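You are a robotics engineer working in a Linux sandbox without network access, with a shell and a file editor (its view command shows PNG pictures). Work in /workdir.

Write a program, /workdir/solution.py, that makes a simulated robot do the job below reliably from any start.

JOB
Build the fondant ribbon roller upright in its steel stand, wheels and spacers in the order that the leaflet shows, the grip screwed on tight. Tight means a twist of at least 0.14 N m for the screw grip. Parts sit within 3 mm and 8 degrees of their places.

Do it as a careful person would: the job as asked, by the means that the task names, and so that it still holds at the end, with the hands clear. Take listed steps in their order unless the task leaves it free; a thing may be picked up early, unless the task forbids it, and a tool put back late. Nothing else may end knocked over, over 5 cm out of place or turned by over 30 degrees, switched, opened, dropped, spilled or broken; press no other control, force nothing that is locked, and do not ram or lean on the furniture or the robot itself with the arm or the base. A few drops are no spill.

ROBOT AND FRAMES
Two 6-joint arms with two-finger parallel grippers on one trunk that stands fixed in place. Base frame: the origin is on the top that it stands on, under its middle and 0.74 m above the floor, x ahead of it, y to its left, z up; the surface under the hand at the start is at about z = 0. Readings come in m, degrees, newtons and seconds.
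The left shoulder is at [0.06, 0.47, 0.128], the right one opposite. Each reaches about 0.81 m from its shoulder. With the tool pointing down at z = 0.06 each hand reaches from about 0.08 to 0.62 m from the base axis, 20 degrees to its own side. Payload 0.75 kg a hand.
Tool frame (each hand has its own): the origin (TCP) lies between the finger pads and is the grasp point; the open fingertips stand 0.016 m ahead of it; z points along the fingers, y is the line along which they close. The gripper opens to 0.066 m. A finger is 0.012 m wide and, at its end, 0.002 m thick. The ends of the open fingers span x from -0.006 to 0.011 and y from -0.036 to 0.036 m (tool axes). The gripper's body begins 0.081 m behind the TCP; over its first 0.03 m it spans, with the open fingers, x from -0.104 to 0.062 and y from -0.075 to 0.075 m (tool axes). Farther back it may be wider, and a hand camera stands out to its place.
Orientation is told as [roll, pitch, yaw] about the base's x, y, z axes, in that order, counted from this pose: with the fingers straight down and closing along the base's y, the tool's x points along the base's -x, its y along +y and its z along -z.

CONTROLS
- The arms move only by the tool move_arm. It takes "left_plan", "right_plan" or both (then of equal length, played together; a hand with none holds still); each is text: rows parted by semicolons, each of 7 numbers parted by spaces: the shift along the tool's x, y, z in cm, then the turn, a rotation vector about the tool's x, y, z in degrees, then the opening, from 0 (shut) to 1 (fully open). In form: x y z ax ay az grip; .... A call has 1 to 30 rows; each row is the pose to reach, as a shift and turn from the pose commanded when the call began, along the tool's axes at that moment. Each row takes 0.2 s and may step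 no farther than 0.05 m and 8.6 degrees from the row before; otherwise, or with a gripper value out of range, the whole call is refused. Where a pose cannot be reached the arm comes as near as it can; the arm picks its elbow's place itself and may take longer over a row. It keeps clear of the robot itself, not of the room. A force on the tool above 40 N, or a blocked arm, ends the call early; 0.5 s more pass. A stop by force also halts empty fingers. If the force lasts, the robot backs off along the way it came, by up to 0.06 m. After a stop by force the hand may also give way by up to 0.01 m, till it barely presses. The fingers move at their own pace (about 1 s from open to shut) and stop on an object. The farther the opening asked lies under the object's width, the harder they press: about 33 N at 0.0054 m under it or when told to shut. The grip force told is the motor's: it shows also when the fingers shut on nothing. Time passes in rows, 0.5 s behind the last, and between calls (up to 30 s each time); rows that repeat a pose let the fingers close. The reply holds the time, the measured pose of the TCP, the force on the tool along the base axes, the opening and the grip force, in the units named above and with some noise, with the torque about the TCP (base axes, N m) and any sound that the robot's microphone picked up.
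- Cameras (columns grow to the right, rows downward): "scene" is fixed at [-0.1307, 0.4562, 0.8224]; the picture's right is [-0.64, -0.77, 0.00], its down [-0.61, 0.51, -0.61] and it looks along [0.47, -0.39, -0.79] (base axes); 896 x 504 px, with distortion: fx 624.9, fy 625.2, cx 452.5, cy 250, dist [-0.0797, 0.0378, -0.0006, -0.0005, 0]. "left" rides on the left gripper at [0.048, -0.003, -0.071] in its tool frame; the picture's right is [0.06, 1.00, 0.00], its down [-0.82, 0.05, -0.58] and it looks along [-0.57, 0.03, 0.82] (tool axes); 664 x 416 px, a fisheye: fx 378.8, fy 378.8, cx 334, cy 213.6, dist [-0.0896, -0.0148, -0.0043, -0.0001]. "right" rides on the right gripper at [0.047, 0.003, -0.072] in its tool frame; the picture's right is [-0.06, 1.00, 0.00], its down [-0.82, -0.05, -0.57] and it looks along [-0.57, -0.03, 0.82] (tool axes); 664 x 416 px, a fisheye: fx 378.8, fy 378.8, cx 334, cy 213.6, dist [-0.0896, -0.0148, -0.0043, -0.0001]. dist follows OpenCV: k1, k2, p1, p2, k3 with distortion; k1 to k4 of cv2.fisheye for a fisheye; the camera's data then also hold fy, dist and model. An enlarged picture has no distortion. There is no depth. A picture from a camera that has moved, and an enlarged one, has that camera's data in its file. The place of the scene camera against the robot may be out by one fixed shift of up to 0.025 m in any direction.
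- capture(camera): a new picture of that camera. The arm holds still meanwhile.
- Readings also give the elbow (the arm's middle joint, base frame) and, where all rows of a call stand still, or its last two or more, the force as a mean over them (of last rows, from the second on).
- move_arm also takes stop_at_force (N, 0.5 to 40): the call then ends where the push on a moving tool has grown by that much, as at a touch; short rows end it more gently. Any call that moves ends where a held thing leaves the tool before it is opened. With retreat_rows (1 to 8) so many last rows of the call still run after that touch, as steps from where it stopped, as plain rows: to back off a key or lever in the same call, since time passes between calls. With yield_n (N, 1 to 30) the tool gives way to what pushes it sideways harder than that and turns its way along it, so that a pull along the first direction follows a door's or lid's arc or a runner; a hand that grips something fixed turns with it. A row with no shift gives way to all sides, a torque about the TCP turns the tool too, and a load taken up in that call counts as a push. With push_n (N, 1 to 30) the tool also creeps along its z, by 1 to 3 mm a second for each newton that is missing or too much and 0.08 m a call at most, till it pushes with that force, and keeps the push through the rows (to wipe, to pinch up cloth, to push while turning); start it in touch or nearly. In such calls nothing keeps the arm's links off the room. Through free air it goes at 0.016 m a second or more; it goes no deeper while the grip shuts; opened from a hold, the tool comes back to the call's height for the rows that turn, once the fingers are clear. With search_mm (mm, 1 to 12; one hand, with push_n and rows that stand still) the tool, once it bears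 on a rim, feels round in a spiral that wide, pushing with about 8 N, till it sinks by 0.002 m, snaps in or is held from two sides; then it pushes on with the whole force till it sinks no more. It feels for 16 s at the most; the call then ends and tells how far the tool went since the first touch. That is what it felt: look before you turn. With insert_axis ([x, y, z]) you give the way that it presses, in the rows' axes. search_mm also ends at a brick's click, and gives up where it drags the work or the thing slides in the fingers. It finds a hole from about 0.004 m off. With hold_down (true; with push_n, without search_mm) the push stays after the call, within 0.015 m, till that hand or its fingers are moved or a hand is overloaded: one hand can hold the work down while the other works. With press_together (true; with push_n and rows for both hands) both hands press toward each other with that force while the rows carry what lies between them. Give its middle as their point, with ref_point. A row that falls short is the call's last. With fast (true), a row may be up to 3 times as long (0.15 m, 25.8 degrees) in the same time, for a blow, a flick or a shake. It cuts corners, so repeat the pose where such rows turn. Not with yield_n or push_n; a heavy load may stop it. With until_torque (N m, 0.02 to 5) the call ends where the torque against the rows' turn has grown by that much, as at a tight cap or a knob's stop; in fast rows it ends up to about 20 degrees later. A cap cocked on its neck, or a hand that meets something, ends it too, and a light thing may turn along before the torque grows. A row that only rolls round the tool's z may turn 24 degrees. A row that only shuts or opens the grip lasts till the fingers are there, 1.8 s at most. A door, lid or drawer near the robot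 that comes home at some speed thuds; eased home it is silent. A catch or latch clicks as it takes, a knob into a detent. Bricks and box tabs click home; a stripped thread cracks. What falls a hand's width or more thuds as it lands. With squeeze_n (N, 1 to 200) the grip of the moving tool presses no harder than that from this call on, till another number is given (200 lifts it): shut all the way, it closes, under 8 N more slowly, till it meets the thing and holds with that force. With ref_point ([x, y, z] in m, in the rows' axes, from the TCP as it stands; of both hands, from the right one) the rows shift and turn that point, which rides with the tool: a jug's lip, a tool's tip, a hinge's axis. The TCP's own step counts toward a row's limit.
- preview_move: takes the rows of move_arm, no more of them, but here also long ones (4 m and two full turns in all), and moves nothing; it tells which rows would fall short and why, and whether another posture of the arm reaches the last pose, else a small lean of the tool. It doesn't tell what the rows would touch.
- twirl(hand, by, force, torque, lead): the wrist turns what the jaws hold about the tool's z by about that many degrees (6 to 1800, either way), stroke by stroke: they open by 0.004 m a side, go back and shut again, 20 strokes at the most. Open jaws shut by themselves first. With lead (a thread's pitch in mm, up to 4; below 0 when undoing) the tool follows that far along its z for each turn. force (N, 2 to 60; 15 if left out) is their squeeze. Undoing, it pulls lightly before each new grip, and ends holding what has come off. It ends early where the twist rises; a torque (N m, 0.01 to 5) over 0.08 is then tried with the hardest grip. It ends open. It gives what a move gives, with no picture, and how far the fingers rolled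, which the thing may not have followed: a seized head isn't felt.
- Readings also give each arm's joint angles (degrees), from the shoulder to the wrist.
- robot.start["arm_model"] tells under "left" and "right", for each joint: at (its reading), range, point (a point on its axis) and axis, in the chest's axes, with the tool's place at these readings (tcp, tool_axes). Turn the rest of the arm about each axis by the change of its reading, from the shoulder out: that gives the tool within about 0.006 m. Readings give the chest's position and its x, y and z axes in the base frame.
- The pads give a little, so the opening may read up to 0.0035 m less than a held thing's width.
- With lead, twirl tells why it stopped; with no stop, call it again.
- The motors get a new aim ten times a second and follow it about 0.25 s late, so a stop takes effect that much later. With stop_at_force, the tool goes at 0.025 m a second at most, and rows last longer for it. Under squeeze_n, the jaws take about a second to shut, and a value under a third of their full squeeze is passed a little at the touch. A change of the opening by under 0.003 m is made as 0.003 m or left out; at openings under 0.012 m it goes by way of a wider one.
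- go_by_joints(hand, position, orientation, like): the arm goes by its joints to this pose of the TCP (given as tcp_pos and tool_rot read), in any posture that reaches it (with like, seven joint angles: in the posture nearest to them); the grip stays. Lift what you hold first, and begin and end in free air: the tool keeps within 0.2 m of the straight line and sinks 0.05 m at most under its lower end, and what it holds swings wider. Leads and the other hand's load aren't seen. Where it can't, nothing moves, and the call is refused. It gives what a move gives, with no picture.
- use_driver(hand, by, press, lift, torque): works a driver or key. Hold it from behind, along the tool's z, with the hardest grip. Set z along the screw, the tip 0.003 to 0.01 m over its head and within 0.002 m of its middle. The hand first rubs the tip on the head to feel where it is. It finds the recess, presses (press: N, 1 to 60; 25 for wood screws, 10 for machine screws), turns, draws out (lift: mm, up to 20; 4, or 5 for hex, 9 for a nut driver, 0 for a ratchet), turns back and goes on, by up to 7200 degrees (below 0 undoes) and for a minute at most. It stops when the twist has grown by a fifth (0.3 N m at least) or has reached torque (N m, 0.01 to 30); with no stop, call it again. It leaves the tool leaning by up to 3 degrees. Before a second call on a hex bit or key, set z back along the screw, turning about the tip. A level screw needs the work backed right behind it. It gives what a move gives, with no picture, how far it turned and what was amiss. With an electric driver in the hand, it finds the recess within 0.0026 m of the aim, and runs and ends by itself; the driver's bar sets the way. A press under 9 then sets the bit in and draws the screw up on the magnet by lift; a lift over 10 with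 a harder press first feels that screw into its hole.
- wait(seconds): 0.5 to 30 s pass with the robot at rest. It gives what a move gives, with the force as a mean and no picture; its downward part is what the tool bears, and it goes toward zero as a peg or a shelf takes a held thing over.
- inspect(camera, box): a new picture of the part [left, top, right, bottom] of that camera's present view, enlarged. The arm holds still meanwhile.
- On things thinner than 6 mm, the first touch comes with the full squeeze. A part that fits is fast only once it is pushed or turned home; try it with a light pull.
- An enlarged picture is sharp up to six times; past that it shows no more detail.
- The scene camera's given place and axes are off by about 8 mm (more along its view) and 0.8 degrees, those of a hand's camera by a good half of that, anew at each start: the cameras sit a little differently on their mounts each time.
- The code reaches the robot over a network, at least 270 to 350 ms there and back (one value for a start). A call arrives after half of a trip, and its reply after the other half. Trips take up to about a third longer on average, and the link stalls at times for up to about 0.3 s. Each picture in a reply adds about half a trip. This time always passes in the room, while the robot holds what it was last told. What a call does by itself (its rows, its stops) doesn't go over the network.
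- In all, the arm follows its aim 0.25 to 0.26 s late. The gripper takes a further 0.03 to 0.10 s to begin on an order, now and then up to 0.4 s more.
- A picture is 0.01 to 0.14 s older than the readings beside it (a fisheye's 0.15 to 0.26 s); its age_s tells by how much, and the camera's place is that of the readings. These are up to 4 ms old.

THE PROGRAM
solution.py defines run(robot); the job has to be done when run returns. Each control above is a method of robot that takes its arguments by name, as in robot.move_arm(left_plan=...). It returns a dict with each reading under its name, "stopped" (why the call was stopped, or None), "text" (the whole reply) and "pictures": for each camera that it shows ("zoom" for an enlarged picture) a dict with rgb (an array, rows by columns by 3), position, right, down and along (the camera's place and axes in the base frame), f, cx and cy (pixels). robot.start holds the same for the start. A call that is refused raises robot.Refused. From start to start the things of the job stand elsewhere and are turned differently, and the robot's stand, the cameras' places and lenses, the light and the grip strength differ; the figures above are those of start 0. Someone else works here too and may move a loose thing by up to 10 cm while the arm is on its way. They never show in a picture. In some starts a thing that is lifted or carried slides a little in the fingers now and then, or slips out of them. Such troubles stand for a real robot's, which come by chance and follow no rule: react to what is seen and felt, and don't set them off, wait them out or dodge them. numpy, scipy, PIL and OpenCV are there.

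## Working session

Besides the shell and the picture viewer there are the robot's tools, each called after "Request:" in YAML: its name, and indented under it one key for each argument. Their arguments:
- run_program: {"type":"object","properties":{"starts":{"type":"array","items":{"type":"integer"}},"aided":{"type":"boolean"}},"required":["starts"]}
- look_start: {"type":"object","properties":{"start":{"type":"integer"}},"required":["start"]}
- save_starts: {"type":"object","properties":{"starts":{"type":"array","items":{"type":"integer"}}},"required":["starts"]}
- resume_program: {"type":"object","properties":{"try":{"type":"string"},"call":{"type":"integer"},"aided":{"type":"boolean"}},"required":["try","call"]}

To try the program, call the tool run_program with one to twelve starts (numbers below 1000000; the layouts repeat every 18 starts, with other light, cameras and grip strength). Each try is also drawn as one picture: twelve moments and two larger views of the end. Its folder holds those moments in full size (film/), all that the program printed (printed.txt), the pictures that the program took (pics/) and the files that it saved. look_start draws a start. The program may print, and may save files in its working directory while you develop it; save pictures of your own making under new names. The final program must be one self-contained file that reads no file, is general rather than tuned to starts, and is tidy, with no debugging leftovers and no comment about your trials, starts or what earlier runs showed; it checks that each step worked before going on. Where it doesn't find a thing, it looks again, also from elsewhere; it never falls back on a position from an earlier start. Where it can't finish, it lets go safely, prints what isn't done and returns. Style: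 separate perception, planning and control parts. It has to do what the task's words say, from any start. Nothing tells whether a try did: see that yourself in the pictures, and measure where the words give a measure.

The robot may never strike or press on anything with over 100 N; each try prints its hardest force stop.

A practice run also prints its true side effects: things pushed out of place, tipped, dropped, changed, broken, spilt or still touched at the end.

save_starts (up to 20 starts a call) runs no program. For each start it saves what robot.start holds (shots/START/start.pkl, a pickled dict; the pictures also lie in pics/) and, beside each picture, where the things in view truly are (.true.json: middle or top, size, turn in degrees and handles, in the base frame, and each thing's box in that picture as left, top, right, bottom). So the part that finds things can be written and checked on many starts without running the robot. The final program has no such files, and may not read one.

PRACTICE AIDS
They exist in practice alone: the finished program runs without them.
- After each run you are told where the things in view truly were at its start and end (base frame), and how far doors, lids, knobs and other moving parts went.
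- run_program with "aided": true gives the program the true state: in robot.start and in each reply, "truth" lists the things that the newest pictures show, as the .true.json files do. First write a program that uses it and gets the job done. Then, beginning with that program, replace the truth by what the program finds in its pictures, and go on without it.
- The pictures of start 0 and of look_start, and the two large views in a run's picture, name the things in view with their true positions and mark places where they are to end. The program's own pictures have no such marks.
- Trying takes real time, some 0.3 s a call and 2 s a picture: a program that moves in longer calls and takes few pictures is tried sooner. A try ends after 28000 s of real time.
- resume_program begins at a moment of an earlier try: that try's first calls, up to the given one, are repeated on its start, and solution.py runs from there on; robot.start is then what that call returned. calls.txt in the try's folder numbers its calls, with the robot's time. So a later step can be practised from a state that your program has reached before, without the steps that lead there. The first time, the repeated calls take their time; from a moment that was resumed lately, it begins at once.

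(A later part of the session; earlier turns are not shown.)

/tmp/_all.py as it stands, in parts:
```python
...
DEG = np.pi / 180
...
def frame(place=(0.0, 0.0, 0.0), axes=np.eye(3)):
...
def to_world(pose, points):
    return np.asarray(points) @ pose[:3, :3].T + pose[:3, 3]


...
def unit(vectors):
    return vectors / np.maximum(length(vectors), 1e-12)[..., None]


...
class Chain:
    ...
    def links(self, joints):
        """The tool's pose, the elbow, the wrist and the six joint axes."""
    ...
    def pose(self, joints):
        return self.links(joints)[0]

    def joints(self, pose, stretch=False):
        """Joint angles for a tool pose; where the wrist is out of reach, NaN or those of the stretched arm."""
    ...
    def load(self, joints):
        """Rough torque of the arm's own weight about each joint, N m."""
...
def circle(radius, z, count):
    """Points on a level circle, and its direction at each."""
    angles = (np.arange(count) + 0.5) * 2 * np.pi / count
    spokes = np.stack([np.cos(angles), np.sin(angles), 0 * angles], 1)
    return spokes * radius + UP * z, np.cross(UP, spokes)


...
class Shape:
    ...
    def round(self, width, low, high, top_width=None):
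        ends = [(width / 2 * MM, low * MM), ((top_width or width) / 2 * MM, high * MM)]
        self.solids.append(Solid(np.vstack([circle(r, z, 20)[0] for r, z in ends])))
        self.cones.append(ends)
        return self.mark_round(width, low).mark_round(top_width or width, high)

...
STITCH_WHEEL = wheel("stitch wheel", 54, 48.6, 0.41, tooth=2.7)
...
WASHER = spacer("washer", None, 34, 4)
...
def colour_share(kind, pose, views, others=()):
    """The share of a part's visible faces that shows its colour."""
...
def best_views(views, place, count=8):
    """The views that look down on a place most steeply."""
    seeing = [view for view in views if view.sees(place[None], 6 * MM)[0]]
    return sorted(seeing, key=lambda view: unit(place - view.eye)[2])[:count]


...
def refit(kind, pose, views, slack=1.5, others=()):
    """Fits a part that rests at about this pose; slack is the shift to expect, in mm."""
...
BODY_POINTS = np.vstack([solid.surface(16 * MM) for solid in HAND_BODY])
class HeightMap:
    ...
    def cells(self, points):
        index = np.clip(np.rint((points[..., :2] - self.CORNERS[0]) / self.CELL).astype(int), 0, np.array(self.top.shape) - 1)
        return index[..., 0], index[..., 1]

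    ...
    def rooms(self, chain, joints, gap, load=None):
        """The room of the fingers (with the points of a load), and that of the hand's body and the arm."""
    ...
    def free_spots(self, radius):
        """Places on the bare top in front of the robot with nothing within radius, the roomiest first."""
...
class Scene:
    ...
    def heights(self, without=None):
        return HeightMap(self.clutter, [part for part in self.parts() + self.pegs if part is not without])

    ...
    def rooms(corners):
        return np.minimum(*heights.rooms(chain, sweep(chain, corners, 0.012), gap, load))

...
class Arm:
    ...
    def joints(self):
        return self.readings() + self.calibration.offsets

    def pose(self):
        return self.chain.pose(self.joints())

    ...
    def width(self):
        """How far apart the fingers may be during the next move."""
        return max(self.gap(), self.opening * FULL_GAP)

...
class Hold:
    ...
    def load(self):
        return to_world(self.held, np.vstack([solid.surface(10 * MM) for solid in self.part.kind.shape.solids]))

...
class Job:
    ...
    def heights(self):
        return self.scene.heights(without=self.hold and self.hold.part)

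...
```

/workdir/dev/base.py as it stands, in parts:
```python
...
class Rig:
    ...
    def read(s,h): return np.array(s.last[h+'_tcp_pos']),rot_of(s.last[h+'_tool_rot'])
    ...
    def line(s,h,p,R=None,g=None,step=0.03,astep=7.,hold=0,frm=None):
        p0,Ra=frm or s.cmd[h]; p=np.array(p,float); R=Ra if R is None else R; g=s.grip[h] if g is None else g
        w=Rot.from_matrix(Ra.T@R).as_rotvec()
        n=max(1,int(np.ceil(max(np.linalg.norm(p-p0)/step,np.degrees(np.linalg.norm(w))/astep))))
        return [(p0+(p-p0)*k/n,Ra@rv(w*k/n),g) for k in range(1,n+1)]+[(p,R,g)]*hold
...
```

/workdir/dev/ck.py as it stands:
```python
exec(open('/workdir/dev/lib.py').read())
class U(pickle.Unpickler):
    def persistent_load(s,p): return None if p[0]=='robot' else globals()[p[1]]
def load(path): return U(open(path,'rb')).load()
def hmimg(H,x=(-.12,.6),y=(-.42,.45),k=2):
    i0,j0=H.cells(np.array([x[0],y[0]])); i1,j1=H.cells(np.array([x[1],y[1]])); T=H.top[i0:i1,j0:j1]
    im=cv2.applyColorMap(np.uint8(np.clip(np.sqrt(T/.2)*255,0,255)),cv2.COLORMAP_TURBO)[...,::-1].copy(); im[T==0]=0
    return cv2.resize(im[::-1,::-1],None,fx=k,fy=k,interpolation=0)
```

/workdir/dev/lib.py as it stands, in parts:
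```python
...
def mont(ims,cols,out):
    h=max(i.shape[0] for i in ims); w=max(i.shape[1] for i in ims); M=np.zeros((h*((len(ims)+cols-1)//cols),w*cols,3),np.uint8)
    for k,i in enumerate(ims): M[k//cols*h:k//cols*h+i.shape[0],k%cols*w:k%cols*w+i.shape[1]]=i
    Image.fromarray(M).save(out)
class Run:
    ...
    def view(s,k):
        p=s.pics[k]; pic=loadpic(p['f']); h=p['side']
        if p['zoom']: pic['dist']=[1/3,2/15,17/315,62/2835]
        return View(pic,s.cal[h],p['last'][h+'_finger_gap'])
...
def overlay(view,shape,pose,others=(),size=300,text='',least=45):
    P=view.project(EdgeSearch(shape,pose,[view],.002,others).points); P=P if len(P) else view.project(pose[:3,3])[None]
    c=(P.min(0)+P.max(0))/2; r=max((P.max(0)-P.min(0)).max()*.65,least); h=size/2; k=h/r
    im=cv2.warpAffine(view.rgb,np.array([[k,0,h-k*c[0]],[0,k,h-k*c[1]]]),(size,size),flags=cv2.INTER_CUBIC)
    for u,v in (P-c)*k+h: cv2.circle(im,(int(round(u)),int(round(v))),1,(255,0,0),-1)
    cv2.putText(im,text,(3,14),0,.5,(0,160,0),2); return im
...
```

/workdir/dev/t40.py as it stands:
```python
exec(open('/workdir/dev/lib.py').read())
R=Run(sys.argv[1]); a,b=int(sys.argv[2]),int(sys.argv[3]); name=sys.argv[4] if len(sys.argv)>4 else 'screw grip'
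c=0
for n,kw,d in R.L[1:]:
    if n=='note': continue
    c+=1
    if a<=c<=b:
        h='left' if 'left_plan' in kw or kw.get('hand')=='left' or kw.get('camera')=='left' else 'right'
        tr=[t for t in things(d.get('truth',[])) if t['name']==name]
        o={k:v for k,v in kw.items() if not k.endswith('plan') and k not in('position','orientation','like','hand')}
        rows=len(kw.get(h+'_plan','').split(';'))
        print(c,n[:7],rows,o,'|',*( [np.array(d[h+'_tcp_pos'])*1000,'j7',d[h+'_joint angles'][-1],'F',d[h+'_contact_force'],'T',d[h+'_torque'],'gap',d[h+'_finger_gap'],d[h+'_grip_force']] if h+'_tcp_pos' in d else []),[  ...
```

View /tmp/m.png

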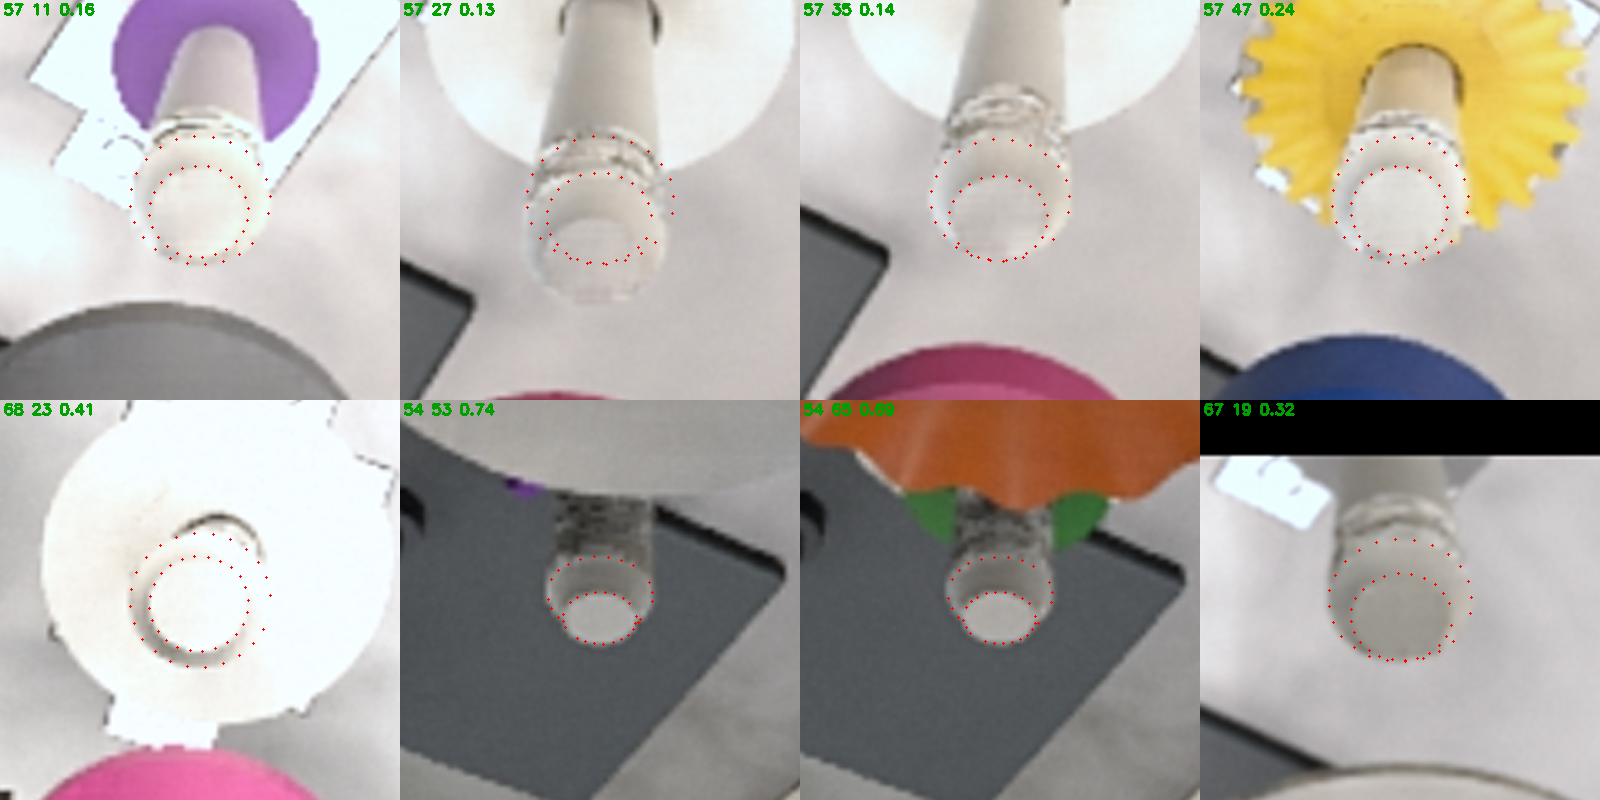

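```bash
cd /workdir && for p in "58 332 336" "66 367 371" "68 374 376" "71 377 379"; do set -- $p; echo == $1; python dev/t40.py 012_start$1 $2 $3 | cut -c1-200; done; python - <<'E'
import pickle,glob,numpy as np
for run in sorted(glob.glob('/workdir/runs/01[02]_*')):
    try: L=[e for e in pickle.load(open(run+'/log.pkl','rb'))[1:] if e[0]!='note']
    except Exception: continue
    o=[]
    for h in('left','right'):
        g=[d[h+'_grip_force'] for n,kw,d in L if h+'_plan' in kw and d[h+'_finger_gap']>.02 and d[h+'_grip_force']>17]
        o.append(np.round(np.median(g),1) if g else None)
    print(run[-2:],*o,end=' | ')
E
```

```text
== 58
332 move_ar 5 {} | [349.3 114.  183.3] j7 6.1 F [7.3, -9.1, 4.8] T [0.32, 0.24, 0.0] gap 0.0257 32.8 [([0.349, 0.119, 0.184], -7.0, 0)] 
333 move_ar 15 {} | [350.3 117.9 183.5] j7 114.1 F [6.7, -8.5, 2.5] T [0.11, 0.15, -0.31] gap 0.0261 33.5 [([0.349, 0.119, 0.184], 0.0, 1)] 
334 move_ar 2 {} | [350.1 118.1 183.5] j7 114.2 F [8.3, -9.5, 3.1] T [0.13, 0.19, -0.2] gap 0.0261 32.9 [([0.349, 0.119, 0.184], -1.0, 0)] 
335 move_ar 16 {'until_torque': 0.08} | [349.7 113.5 182.8] j7 -3.5 F [-6.8, 7.4, -3.5] T [-0.37, -0.16, 0.03] gap 0.0261 32.8 [([0.348, 0.12, 0.184], -119.0, 0)] 
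336 move_ar 15 {'until_torque': 0.08} | [345.5 115.3 182.4] j7 -114.1 F [4.6, -6.0, -0.3] T [0.05, -0.12, 0.04] gap 0.0261 33.3 [([0.349, 0.12, 0.183], 130.0, 0)] 
== 66
367 move_ar 6 {} | [298.  -26.5 184.3] j7 -0.2 F [8.2, 15.9, 7.6] T [-0.36, 0.1, -0.03] gap 0.0261 32.7 [([0.299, -0.03, 0.184], 36.0, 0)] 
368 move_ar 16 {} | [298.6 -26.3 185. ] j7 -116.9 F [9.5, 16.4, 5.3] T [-0.24, 0.15, -0.05] gap 0.0261 33.3 [([0.298, -0.03, 0.184], 129.0, 0)] 
369 move_ar 2 {} | [298.6 -26.4 185. ] j7 -117.0 F [6.0, 10.8, 2.1] T [-0.27, 0.17, -0.03] gap 0.0261 32.9 [([0.298, -0.03, 0.184], 129.0, 1)] 
370 move_ar 30 {'until_torque': 0.08} | [298.2 -27.3 184.2] j7 112.1 F [0.5, 1.0, -3.3] T [0.19, 0.0, 0.06] gap 0.0261 33.2 [([0.3, -0.032, 0.184], -101.0, 1)] 
371 move_ar 2 {'squeeze_n': 200} | [298.5 -27.5 184.6] j7 112.5 F [5.3, 10.5, 2.7] T [-0.13, 0.01, 0.03] gap 0.0433 0.1 [([0.298, -0.03, 0.183], -100.0, 0)] 
== 68
374 move_ar 4 {} | [350.5 124.6 183.6] j7 5.1 F [7.4, -8.4, 16.8] T [0.23, 0.23, -0.02] gap 0.026 33.0 [([0.349, 0.12, 0.184], -40.0, 0)] 
375 move_ar 15 {} | [339.9 112.1 184.8] j7 109.1 F [-2.9, 0.4, -2.3] T [0.07, -0.12, -0.02] gap 0.0 25.4 [([0.355, 0.13, 0.185], -73.0, 4)] stopped in row 15 (left hand): the held thing left
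376 go_by_j 1 {} | [338.5 111.  185.1] j7 109.0 F [-0.6, -0.9, -0.6] T [0.02, 0.03, -0.02] gap 0.0 25.9 [([0.354, 0.128, 0.185], -73.0, 4)] 
== 71
377 move_ar 6 {} | [298.1  66.8 186. ] j7 -1.8 F [7.4, -12.5, 3.1] T [0.21, 0.18, 0.02] gap 0.0258 32.8 [([0.298, 0.069, 0.185], 158.0, 0)] 
378 move_ar 16 {} | [286.3  57.7 188. ] j7 112.8 F [3.2, -11.3, 5.7] T [0.38, 0.01, -0.03] gap 0.0 25.5 [([0.305, 0.08, 0.184], 115.0, 4)] stopped in row 16 (left hand): the held thing left
379 go_by_j 1 {} | [285.2  56.6 187.9] j7 112.7 F [0.0, -3.8, -1.2] T [0.19, -0.02, -0.03] gap 0.0 25.9 [([0.304, 0.079, 0.184], 115.0, 4)] 
36 None None | 38 None None | 39 None None | 40 None None | 42 32.9 None | 43 31.0 None | 46 29.9 None | 50 None None | 51 27.2 28.0 | 53 33.0 None | 54 29.0 29.1 | 56 27.0 27.1 | 57 28.9 None | 58 32.9 32.9 | 60 25.0 None | 62 21.0 21.0 | 66 32.9 33.0 | 67 19.5 19.9 | 68 33.0 None | 71 33.0 32.9 | 
```

```bash
cd /workdir && cat src/g_parts.py
```

```text
# ----------------------------------------------------------------------------
# Perception: finding the stand, and parts wherever and however they lie
# ----------------------------------------------------------------------------


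def square_outline(width, yaw):
    """Filters for PlanView.lean that answer to the edges of a square (width in mm)."""
    span = np.arange(-int(width), int(width) + 1)
    x, y = np.meshgrid(span, span, indexing="ij")
    u, v = np.abs(x * np.cos(yaw) + y * np.sin(yaw)), np.abs(y * np.cos(yaw) - x * np.sin(yaw))
    band = np.clip(1.7 - np.abs(np.maximum(u, v) - width / 2), 0, 1)
    weight = band * np.sign(u - v) / band.sum()
    return [(weight * twist(2 * yaw)).astype(np.float32) for twist in (np.cos, np.sin)]


def find_stand(views):
    """The stand's pose, from the two squares that its top shows in all views at once; or None."""
    grid = level_grid(*WORK_AREA, STAND.height, MM)
    lean, count = np.zeros((2,) + grid.shape[:2], np.float32), np.ones(grid.shape[:2], np.float32)
    for view in views:
        plan = PlanView(view, STAND.height)
        lean[:, plan.window[0], plan.window[1]] += plan.lean
        count[plan.window] += plan.valid
    scores, yaws = np.zeros_like(lean)
    for yaw in np.arange(-45, 45, 5) * DEG:
        outer, inner = (sum(cv2.filter2D(part / count, -1, kernel) for part, kernel in zip(lean, square_outline(width, yaw)))
                        for width in (STAND.width / MM, 23.5))
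        score = np.maximum(outer, 0) * np.maximum(inner, 0)
        yaws[score > scores], scores = yaw, np.maximum(score, scores)
    fits = [fit_shape(STAND.shape, frame(grid[index] * [1, 1, 0], about(2, yaws[index])), views, freedom((1.5, 1.5, 0), (0, 0, 2)))
            for index in peaks(scores, 31, 0.03)[:3]]
    best = max(fits, key=lambda fit: fit.support, default=None)
    return best.pose if best and best.support > 0.4 else None


def best_views(views, place, count=8):
    """The views that look down on a place most steeply."""
    seeing = [view for view in views if view.sees(place[None], 6 * MM)[0]]
    return sorted(seeing, key=lambda view: unit(place - view.eye)[2])[:count]


def middle_of(kind):
    """The middle of the coloured body of a part, in its own frame."""
    return UP * (FLANGE_TOP if kind is SPINDLE else kind.height) / 2


def fit_shank(pose, view):
    """Fits the shank's outline with the flange staying put: any turn of the spindle about its axis, and a small tilt."""
    view, flange = view.without_shading(), (Shape().round(30, 58, 62), pose)
    ways = freedom((0.3, 0.3, 0), (2.5, 2.5, 5), pose[:3, :3], pose[:3, 2] * FLANGE_TOP)
    return max((fit_shape(SHANK, pose @ frame(axes=about(2, spin * DEG)), [view], ways, [flange]) for spin in range(-45, 45, 10)),
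               key=lambda fit: fit.support)


def refit(kind, pose, views, slack=1.5, others=()):
    """Fits a part that rests at about this pose; slack is the shift to expect, in mm."""
    if upright(pose):
        straight_up = frame(pose[:3, 3], about(2, np.arctan2(pose[1, 0], pose[0, 0])) @ about(0, np.pi * (pose[2, 2] < 0)))
        return fit_shape(kind.shape, straight_up, views, freedom((slack, slack, 0)), others)
    level = about(2, np.arctan2(pose[1, 2], pose[0, 2]))
    solid = len(views) > 1
    return fit_shape(kind.shape, pose, views, freedom((slack, slack, 0.3 + solid), (0, 1 + 2 * solid, 2), level), others)


LIKELY, PLAUSIBLE = 0.5, 0.4  # the least likeness at which a part counts as seen: anywhere, and where it is expected


def likeness(kind, fit, views, others=()):
    """How well both the edges and the colour bear out a fit; about 1 where the part is really there."""
    return fit.support / kind.clarity * min(colour_share(kind, fit.pose, views, others) / 0.7, 1)


def fit_in_hand(kind, held, view, others):
    """Fits a held part, which may have slid along the pads or turned about the line between them."""
    def fit_from(x=0.0, z=0.0, turn=0.0):
        pose = view.tool @ frame(PINCH + [x * MM, 0, z * MM], about(1, turn * DEG)) @ frame(-PINCH) @ held
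        ways = freedom((2, 0.5, 1.5), (1.5, 4, 0), view.tool[:3, :3], to_world(view.tool, PINCH) - pose[:3, 3])
        return fit_shape(kind.shape, pose, [view], ways, others)

    def merit(fit):
        return likeness(kind, fit, [view], others) * min(fit.count / max(0.8 * near.count, 1), 1)

    near = fit_from()
    if merit(near) > 0.85:
        return near
    far = max((fit_from(*slide) for slide in itertools.product((-6, 0, 6), (-5, 0, 5, 10), (-14, 0, 14))), key=merit)
    return far if merit(far) > merit(near) + 0.1 else near


class Patch:
    """The colour of a kind of part round a place, redrawn on a card that faces the camera, one pixel a millimetre."""

    HALF = 50

    def __init__(self, view, kind, place):
        self.kind, self.eye, self.range, along = kind, view.eye, length(place - view.eye), unit(place - view.eye)
        right = unit(np.cross(view.pose[:3, 1], along))
        self.axes = np.c_[right, np.cross(along, right), along]
        span = np.arange(-self.HALF, self.HALF + 1) * MM
        points = place + span[None, :, None] * right + span[:, None, None] * self.axes[:, 1]
        self.valid = view.sample(view.clear_mask, points, cv2.INTER_NEAREST).astype(np.float32)
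        self.colour = view.sample(view.tinted(kind.hue), points) * self.valid

    def overlap(self, pose):
        """The coloured area within the outline of the part's coloured pieces, and that outline's whole area."""
        pieces = [(solid, 1.0) for solid in self.kind.shape.solids]
        if self.kind is SPINDLE:
            pieces = pieces[:2] + [(pieces[2][0], 0.0)] * int(to_local(pose, self.eye)[2] > FLANGE_TOP)
        mask = np.zeros(self.valid.shape, np.float32)
        for solid, coloured in pieces:
            local = (to_world(pose, solid.corners) - self.eye) @ self.axes
            pixels = local[:, :2] / np.maximum(local[:, 2:], 0.01) * self.range / MM + self.HALF
            pixels -= 0.6 * unit(pixels - pixels.mean(0))
            cv2.fillConvexPoly(mask, cv2.convexHull(np.int32(pixels * 16)), coloured, shift=4)
        return np.vdot(mask, self.colour), np.vdot(mask, self.valid)


# How parts come to rest, other than rings on their faces: the lean of the z axis, and the height of the middle.
RESTS = {SPINDLE: [(88 * DEG, 15 * MM), (0, 31 * MM), (0, 31 * MM + BOARD_TOP), (88 * DEG, 20 * MM + BOARD_TOP)],
         GRIP: [(93 * DEG, 15 * MM), (93 * DEG, 15 * MM + BOARD_TOP), (0, 24 * MM), (np.pi, 24 * MM)],
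         **{kind: [(90 * DEG, 14 * MM), (90 * DEG, 14 * MM + BOARD_TOP)] for kind in (NARROW_SPACER, MEDIUM_SPACER, WIDE_SPACER)}}


def match_outline(kind, lean, place, patches):
    """The pose near a resting one in which a part's outline best covers the patches' colour, and the coloured share of it."""
    lying = 0 < lean < np.pi

    def pose_of(values):
        tip, rise = np.tanh(values[3:] / 4) * lying
        axes = about(2, values[0] * 15 * DEG) @ about(1, lean + tip * 20 * DEG)
        return frame(place + np.r_[values[1:3] * 5, rise * 12] * MM, axes) @ frame(-middle_of(kind))

    def areas(values):
        return np.mean([patch.overlap(pose_of(values)) for patch in patches], 0)

    def loss(values):
        coloured, whole = areas(values)
        return whole - 2 * coloured + 4 * np.sum(values[3:]**2)

    turns = np.arange(0, 24, 2) if lying else np.arange(0, 6, 2)
    starts = [min((np.array([turn, 0, 0, 0, 0.0]) for turn in turns), key=loss)]
    starts += [starts[0] + [12, 0, 0, 0, 0]] * int(lying)
    best = min((minimize(loss, start, method="Nelder-Mead", options=dict(
        initial_simplex=np.vstack([start, start + np.eye(5)]), xatol=0.1, fatol=2, maxfev=150)) for start in starts),
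        key=lambda result: result.fun)
    coloured, whole = areas(best.x)
    return pose_of(best.x), coloured / max(whole, 1)


def fits_by_colour(kind, views, known):
    """Fits of a part in its resting poses, wherever the views agree on its colour, away from known parts."""
    for lean, height in RESTS.get(kind, []):
        grid = level_grid(*WORK_AREA, height, 3 * MM)
        valid = np.array([view.sample(view.clear_mask, grid, cv2.INTER_NEAREST) for view in views], np.float32)
        colour = np.array([view.sample(view.tinted(kind.hue), grid) for view in views]) * valid
        votes = ndimage.gaussian_filter(colour.sum(0) / (valid.sum(0) + 0.3), 2.5)
        for index in [index for index in peaks(votes, 13, 0.3) if not any(part.distance(grid[index]) < 0 for part in known)][:5]:
            seeing = [view for view, seen in zip(views, valid) if seen[index]]
            seeing = seeing[::-1][::len(seeing) // 9 + 1]
            if len(seeing) > 1:
                pose, share = match_outline(kind, lean, grid[index], [Patch(view, kind, grid[index]) for view in seeing])
                if share > 0.45:
                    yield refit(kind, pose, seeing)


def hole_rays(view, kind):
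    """The directions in which a view shows what may be the hole of such a ring."""
    plan = PlanView(view, BOARD_TOP + kind.height)
    colour, radius = tint(plan.rgb, kind.hue) * plan.valid, kind.width / 2 / MM
    rim = 0.5 + plan.roundness(radius) if kind.hue is None else 1 - band_mean(colour, radius + 3, radius + 7)
    score = np.clip(plan.roundness(BORE / 2), 0, 1) * np.clip(rim, 0, 1) * band_mean(colour, 8.5, 12)**2
    return [unit(plan.points[index] - view.eye) for index in peaks(score, 15, 0.12)[:16]]


def crossings(eyes, rays):
    """Points above the top that several rays pass closely, those with the most rays first."""
    i, j = np.nonzero(np.triu(rays @ rays.T < np.cos(12 * DEG)))
    across = np.cross(np.cross(rays[i], rays[j]), rays[j])
    points = eyes[i] + rays[i] * (np.sum((eyes[j] - eyes[i]) * across, 1) / np.sum(rays[i] * across, 1))[:, None]
    points = points[(length(np.cross(points - eyes[j], rays[j])) < 2.5 * MM) & (np.abs(points[:, 2] - 0.08) < 0.085)]
    votes = np.exp(-(length(np.cross(points[:, None] - eyes, rays)) / (2.5 * MM))**2).sum(1)
    found = []
    for point in points[np.argsort(-votes)][:np.sum(votes > 2)]:
        if all(length(point - other) > 0.015 for other in found):
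            found.append(point)
    return found


def fits_by_hole(kind, views, known):
    """Fits of a ring, flat or leaning, wherever the views agree on a hole in its colour, away from known parts."""
    sightings = np.reshape([(view.eye, ray) for view in views for ray in hole_rays(view, kind)], (-1, 2, 3))
    holes = [hole for hole in crossings(*sightings.swapaxes(0, 1)) if not any(part.distance(hole) < 3 * MM for part in known)]
    tilts = [(0, 0)] + [(tilt, yaw) for tilt, count in ((16, 6), (32, 10), (48, 14)) for yaw in np.arange(count) * 360 / count]
    for hole in holes[:8]:
        seeing = best_views(views, hole, 6)
        poses = [frame(hole, about(2, yaw * DEG) @ about(1, tilt * DEG)) @ frame(-UP * kind.height) for tilt, yaw in tilts]
        if seeing and max(colour_share(kind, pose, seeing) for pose in poses[:7]) > 0.4:
            fit = max((fit_shape(kind.shape, pose, seeing[::2], freedom((1, 1, 1.5), (5, 5, 0))) for pose in poses),
                      key=lambda fit: likeness(kind, fit, seeing))
            yield fit_shape(kind.shape, fit.pose, seeing, freedom((1, 1, 1.5), (3, 3, 0)))


def settled(kind, pose):
    """A ring that was found about flat on the top, a board or a peg lies exactly so."""
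    level = min((0, BOARD_TOP, PEG_SEAT), key=lambda level: abs(pose[2, 3] - level))
    return frame(np.r_[pose[:2, 3], level]) if kind in RINGS and upright(pose) and abs(pose[2, 3] - level) < 3 * MM else pose


def find_parts(wanted, guesses, views, fixed):
    """As many parts of the wanted kinds as the views show: where guessed if they lie there, else anywhere."""
    found = []

    def missing(kind):
        return wanted.count(kind) - sum(part.kind is kind for part in found)

    def accept(kind, fits, others=()):
        rated = [(likeness(kind, fit, seeing, others), settled(kind, fit.pose)) for fit in fits
                 for seeing in [best_views(views, to_world(fit.pose, middle_of(kind)))] if seeing]
        for score, pose in sorted(rated, key=lambda entry: -entry[0]):
            trace("rate", kind=kind.name, score=score, at=pose[:3, 3] / MM, z=pose[:3, 2], quiet=True)
            middle = to_world(pose, middle_of(kind))
            taken = any(part.distance(middle) < (0.25 * kind.width if part.kind is kind else 0) for part in found)
            if missing(kind) > 0 and score > LIKELY and not taken:
                found.append(Part(kind, pose))

    for guess in guesses:
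        seeing, others = best_views(views, to_world(guess.pose, middle_of(guess.kind))), shapes_near(guess, fixed)
        if seeing:
            accept(guess.kind, [refit(guess.kind, guess.pose, seeing, others=others)], others)
    for kind in dict.fromkeys(wanted):
        if missing(kind):
            holes = fits_by_hole(kind, views, fixed + found) if kind in RINGS else []
            accept(kind, [*holes, *fits_by_colour(kind, views, fixed + found)])
    return found


def shapes_near(part, parts):
    """Shapes and poses of those parts that may hide this one."""
    return [(other.kind.shape, other.pose) for other in parts if other is not part and other.kind is not STAND
            and length(other.pose[:2, 3] - part.pose[:2, 3]) < 0.12 and other.corners()[:, 2].max() > part.pose[2, 3] + 3 * MM]
```

```bash
cd /workdir && cat > dev/t44.py <<'E'
import pickle,glob,numpy as np,sys
for run in sorted(glob.glob('/workdir/runs/%s_*'%sys.argv[1])):
    try: A=pickle.load(open(run+'/log.pkl','rb')); L=[e for e in A if e[0]!='note']
    except Exception: continue
    seen={}; out=[]
    for c,(n,kw,d) in enumerate(L):
        T=d.get('truth') or []; T=T['things'] if isinstance(T,dict) else T
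        if 'left_tcp_pos' in d: last=d
        tcps=np.array([last['left_tcp_pos'],last['right_tcp_pos']])
        for t in T:
            p=np.array(t['centre']); S=seen.setdefault(t['name'],[])
            near=np.linalg.norm(tcps-p,axis=1).min()
            if S and min(np.linalg.norm(p-q) for q in S)>.006 and near>.10 and t['name'] in('roller spindle','screw grip','spacer peg board','wheel peg board','roller stand','steel stand') and sum(x['name']==t['name'] for x in T)==1: out.append((c,t['name'],S[-1].tolist(),p.tolist(),round(near,2)))
            S.append(p)
    print(run[-11:],out[:4])
print(sorted(seen))
E
python dev/t44.py '01[02]'; python dev/t44.py '00[89]' | grep -v "\[\]$"; grep -c "^ rim" runs/012*/trace.txt | tr '\n' ' '; for s in 54 56 57 58 60 62 66 67 68 71; do sed -n '/== 0 call/,/== 1 call/p' runs/012_start$s/trace.txt | grep "^ in\|stop\|^ rim" | cut -c1-60 | tr '\n' ' '; echo; done
```

```text
010_start36 []
010_start38 []
010_start39 []
010_start40 []
010_start42 []
010_start43 []
010_start46 []
010_start50 []
010_start51 []
010_start53 []
012_start54 []
012_start56 [(371, 'screw grip', [0.363, 0.071, 0.179], [0.398, 0.069, 0.028], np.float64(0.17)), (513, 'screw grip', [0.353, 0.067, 0.187], [0.45, -0.068, 0.025], np.float64(0.25))]
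012_start57 []
012_start58 []
012_start60 []
012_start62 []
012_start66 []
012_start67 []
012_start68 []
012_start71 []
['cake leaflet', 'centre rod', 'edge wheel', 'grass tier', 'long dowel straw', 'medium spacer', 'narrow spacer', 'nozzle cover', 'pinstriped tier', 'roller leaflet', 'roller spindle', 'screw grip', 'screw ring', 'short dowel straw', 'spacer peg board', 'stitch wheel', 'washer', 'wavy wheel', 'wheel peg board', 'wide spacer']
['bottle holder', 'centre rod', 'edge wheel', 'long dowel straw', 'medium spacer', 'narrow spacer', 'nozzle cover', 'roller spindle', 'screw grip', 'short dowel straw', 'spacer peg board', 'stitch wheel', 'washer', 'wavy wheel', 'wheel peg board', 'wide spacer']
runs/012_start54/trace.txt:0 runs/012_start56/trace.txt:0 runs/012_start57/trace.txt:0 runs/012_start58/trace.txt:0 runs/012_start60/trace.txt:0 runs/012_start62/trace.txt:0 runs/012_start66/trace.txt:0 runs/012_start67/trace.txt:0 runs/012_start68/trace.txt:0 runs/012_start71/trace.txt:0  in  miss=[-0.2  1.1 -0. ] 
 in  miss=[-0.2  1.8  0.8] 
 in  miss=[ 0.8  1.  -0.3] 
 in  miss=[0.3 1.  1.8] 
 in  miss=[ 0.7  1.4 -0.7] 
 in  miss=[-1.1  0.8  1. ] 
 in  miss=[-0.9 -1.2  0.1] 
 in  miss=[-0.  -0.2  0.1] 
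 in  miss=[-0.7  0.1  1.2] 
 in  miss=[-0.2 -0.1  2.4] 
```

```bash
cd /workdir && export OMP_NUM_THREADS=1 OPENBLAS_NUM_THREADS=1 && ls runs/012_start{54,57,62,67,71}/ck_*trouble* | tr '\n' ' '; sed -n '/== 11 call/,$p' runs/012_start57/trace.txt | grep -v "^ rate" | cut -c1-150 | head -12;  cat > dev/t45.py <<'E'
exec(open('/workdir/dev/ck.py').read())
ims=[]
for f in sys.argv[1:]:
    job,_,n,st=load('/workdir/runs/'+f); H=job.heights(); arm=job.busy
    im=hmimg(H); 
    def px(p): 
        i0,j0=H.cells(np.array([-.12,-.42])); i1,j1=H.cells(np.array([.6,.45])); i,j=H.cells(np.asarray(p)); return int((j1-1-j)*2),int((i1-1-i)*2)
    im=np.ascontiguousarray(im)
    tool,el,wr,_=arm.chain.links(arm.joints())
    for p in to_world(tool,BODY_POINTS): cv2.circle(im,px(p),1,(255,255,255))
    cv2.line(im,px(el),px(wr),(255,0,255),2); cv2.line(im,px(el),px(arm.chain.shoulder),(255,0,255),2)
    for s in H.free_spots(.036): cv2.circle(im,px(s),4,(255,255,0),1)
    print(f,arm.side,tool[:3,3],arm.joints()/DEG,H.rooms(arm.chain,arm.joints()[None],arm.width(),job.hold and job.hold.load()))
    ims.append(im)
mont(ims,2,'/tmp/m.png')
E
python dev/t45.py 012_start62/ck_387_trouble.pkl 012_start71/ck_301_trouble.pkl 012_start57/ck_520_trouble.pkl 012_start54/ck_318_trouble.pkl
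```

```text
runs/012_start54/ck_316_trouble.pkl runs/012_start54/ck_317_trouble.pkl runs/012_start54/ck_318_trouble.pkl runs/012_start54/ck_473_trouble.pkl runs/012_start54/ck_624_trouble.pkl runs/012_start54/ck_775_trouble.pkl runs/012_start57/ck_160_trouble.pkl runs/012_start57/ck_295_trouble.pkl runs/012_start57/ck_360_trouble.pkl runs/012_start57/ck_363_trouble.pkl runs/012_start57/ck_366_trouble.pkl runs/012_start57/ck_517_trouble.pkl runs/012_start57/ck_518_trouble.pkl runs/012_start57/ck_519_trouble.pkl runs/012_start57/ck_520_trouble.pkl runs/012_start57/ck_521_trouble.pkl runs/012_start57/ck_522_trouble.pkl runs/012_start57/ck_523_trouble.pkl runs/012_start57/ck_94_trouble.pkl runs/012_start62/ck_202_trouble.pkl runs/012_start62/ck_327_trouble.pkl runs/012_start62/ck_387_trouble.pkl runs/012_start62/ck_388_trouble.pkl runs/012_start62/ck_389_trouble.pkl runs/012_start62/ck_483_trouble.pkl runs/012_start62/ck_605_trouble.pkl runs/012_start67/ck_124_trouble.pkl runs/012_start67/ck_136_trouble.pkl runs/012_start67/ck_232_trouble.pkl runs/012_start67/ck_241_trouble.pkl runs/012_start67/ck_250_trouble.pkl runs/012_start67/ck_308_trouble.pkl runs/012_start67/ck_362_trouble.pkl runs/012_start67/ck_416_trouble.pkl runs/012_start67/ck_470_trouble.pkl runs/012_start71/ck_301_trouble.pkl runs/012_start71/ck_381_trouble.pkl == 11 call 506 t=1080
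 take #85 c508 washer lk 0.95 sup 0.71/88 moved [-0.1  0.2  0. ] [0. 0. 0.] arm=left tilt=0.0 rest=False
 shut  miss=[-0.1 -0.1 -3. ] gap=0.031
!! the hand has no room to put the part down @['mount', 'onto_rod', 'over_rod', 'placing', 'best_placing']
== trouble call 517 t=1100
!! the hand has no room to put the part down @['mount', 'onto_rod', 'over_rod', 'placing', 'best_placing']
== trouble call 518 t=1104
!! the hand has no room to put the part down @['mount', 'onto_rod', 'over_rod', 'placing', 'best_placing']
== trouble call 519 t=1106
!! the arm has no free way @['recover', 'set_aside', 'put_down', 'travel', 'route']
== trouble call 520 t=1108
!! the arm has no free way @['recover', 'set_aside', 'put_down', 'travel', 'route']
012_start62/ck_387_trouble.pkl right [ 0.05 -0.21  0.07] [106.69  15.37 113.32 -19.42  90.97 -22.42] (array([0.03]), array([0.03]))
012_start71/ck_301_trouble.pkl left [0.06 0.16 0.07] [-111.08   -6.78  141.09   54.63   42.5    73.52] (array([0.02]), array([0.03]))
012_start57/ck_520_trouble.pkl left [ 0.13 -0.05  0.25] [-81.92  36.05  32.12   0.14 105.69 -21.55] (array([0.03]), array([0.02]))
012_start54/ck_318_trouble.pkl left [ 0.17 -0.07  0.23] [-78.28  40.26  28.58  -0.07 103.17  11.97] (array([0.03]), array([0.03]))
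```

View /tmp/m.png

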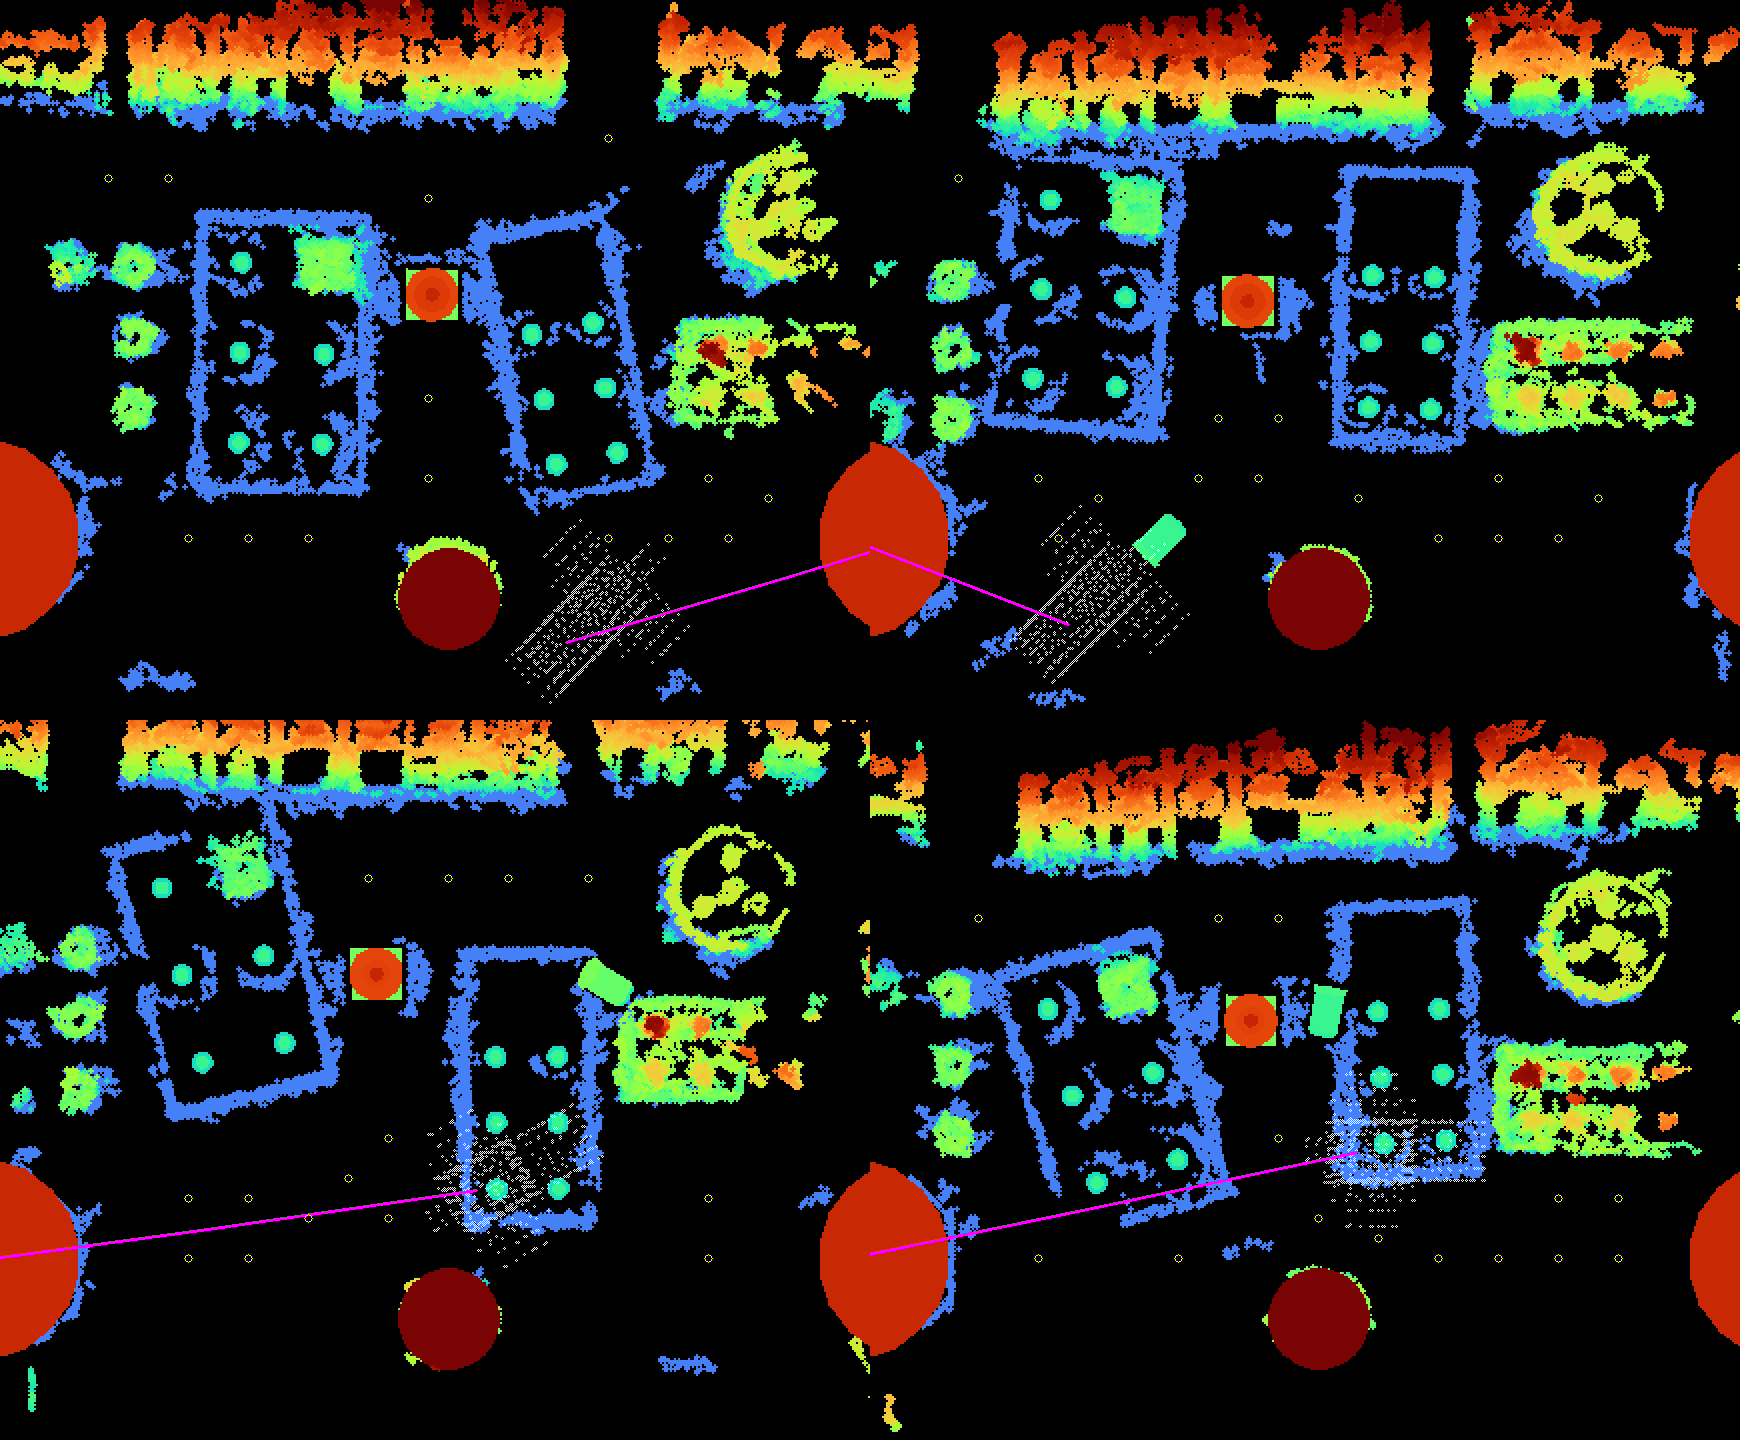

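```bash
cd /workdir && export OMP_NUM_THREADS=1 OPENBLAS_NUM_THREADS=1 && grep "^ rate" runs/012_start54/trace.txt | tail -5;  grep "^ rate" runs/012_start67/trace.txt | tail -5; cat > dev/t46.py <<'E'
exec(open('/workdir/dev/ck.py').read())
def views_between(run,job,a,b):
    R=Run(run); R.cal={arm.side:arm.calibration for arm in job.arms}
    calls=np.cumsum([e[0] not in('note','start') for e in R.L])
    return [R.view(k) for k,p in enumerate(R.pics) if a<calls[p['i']]<=b and not p['zoom']]
if __name__=='__main__':
  ims=[]
  for run,ck,a,b,kind,pl in (('012_start54','ck_473_trouble',322,473,WASHER,(.061,.282,0)),('012_start67','ck_308_trouble',254,306,STITCH_WHEEL,(.063,.217,0))):
    job=load(f'/workdir/runs/{run}/{ck}.pkl')[0]; V=views_between(run,job,a,b)
    for vs in (V[:24],V):
        seeing=best_views(vs,np.array(pl)); fit=refit(kind,frame(pl),seeing,3) if seeing else None
        print(run,len(vs),len(seeing),fit and (fit.pose[:3,3]*1000,fit.support,colour_share(kind,fit.pose,seeing)),[round(float(unit(pl-v.eye)[2]),2) for v in seeing])
    ims+=[overlay(v,kind.shape,fit.pose,size=200) for v in seeing]+[np.zeros((200,200,3),np.uint8)]*(8-len(seeing))
  mont(ims,8,'/tmp/m.png')
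E
python dev/t46.py
```

```text
 rate  score=0.3053 at=[309.6 273.5  22.6] z=[-0.5 -0.7  0.5] kind=washer
 rate  score=0.3025 at=[219.7 244.3  22. ] z=[0.8 0.4 0.4] kind=washer
 rate  score=0.3003 at=[ 241.1 -120.9   22.4] z=[ 0.6 -0.7  0.5] kind=washer
 rate  score=0.3136 at=[219.3 246.1  21.3] z=[ 0.9 -0.   0.5] kind=washer
 rate  score=0.3053 at=[309.6 273.5  22.6] z=[-0.5 -0.7  0.5] kind=washer
 rate  score=0.6649 at=[ 64.7 217.6  10. ] z=[0. 0. 1.] kind=stitch wheel
 rate  score=0.4092 at=[296.3 -29.7 101. ] z=[0. 0. 1.] kind=stitch wheel
 rate  score=0.6529 at=[ 64.8 217.4  10. ] z=[0. 0. 1.] kind=stitch wheel
 rate  score=0.3993 at=[296.6 -30.3 101. ] z=[0. 0. 1.] kind=stitch wheel
 rate  score=0.6622 at=[ 65.  217.5  10. ] z=[0. 0. 1.] kind=stitch wheel
012_start54 24 7 (array([ 62.56, 282.04,   0.  ]), 0.5921419859329939, 1.0) [-0.98, -0.95, -0.65, -0.65, -0.64, -0.43, -0.41]
012_start54 72 8 (array([ 63.18, 281.46,   0.  ]), 0.5200221264577655, 1.0) [-0.99, -0.98, -0.98, -0.98, -0.97, -0.96, -0.96, -0.96]
012_start67 24 8 (array([ 57.98, 221.3 ,   0.  ]), 0.42262102550405667, 0.9956816658860316) [-0.79, -0.78, -0.78, -0.75, -0.74, -0.73, -0.65, -0.61]
012_start67 24 8 (array([ 57.98, 221.3 ,   0.  ]), 0.42262102550405667, 0.9956816658860316) [-0.79, -0.78, -0.78, -0.75, -0.74, -0.73, -0.65, -0.61]
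```

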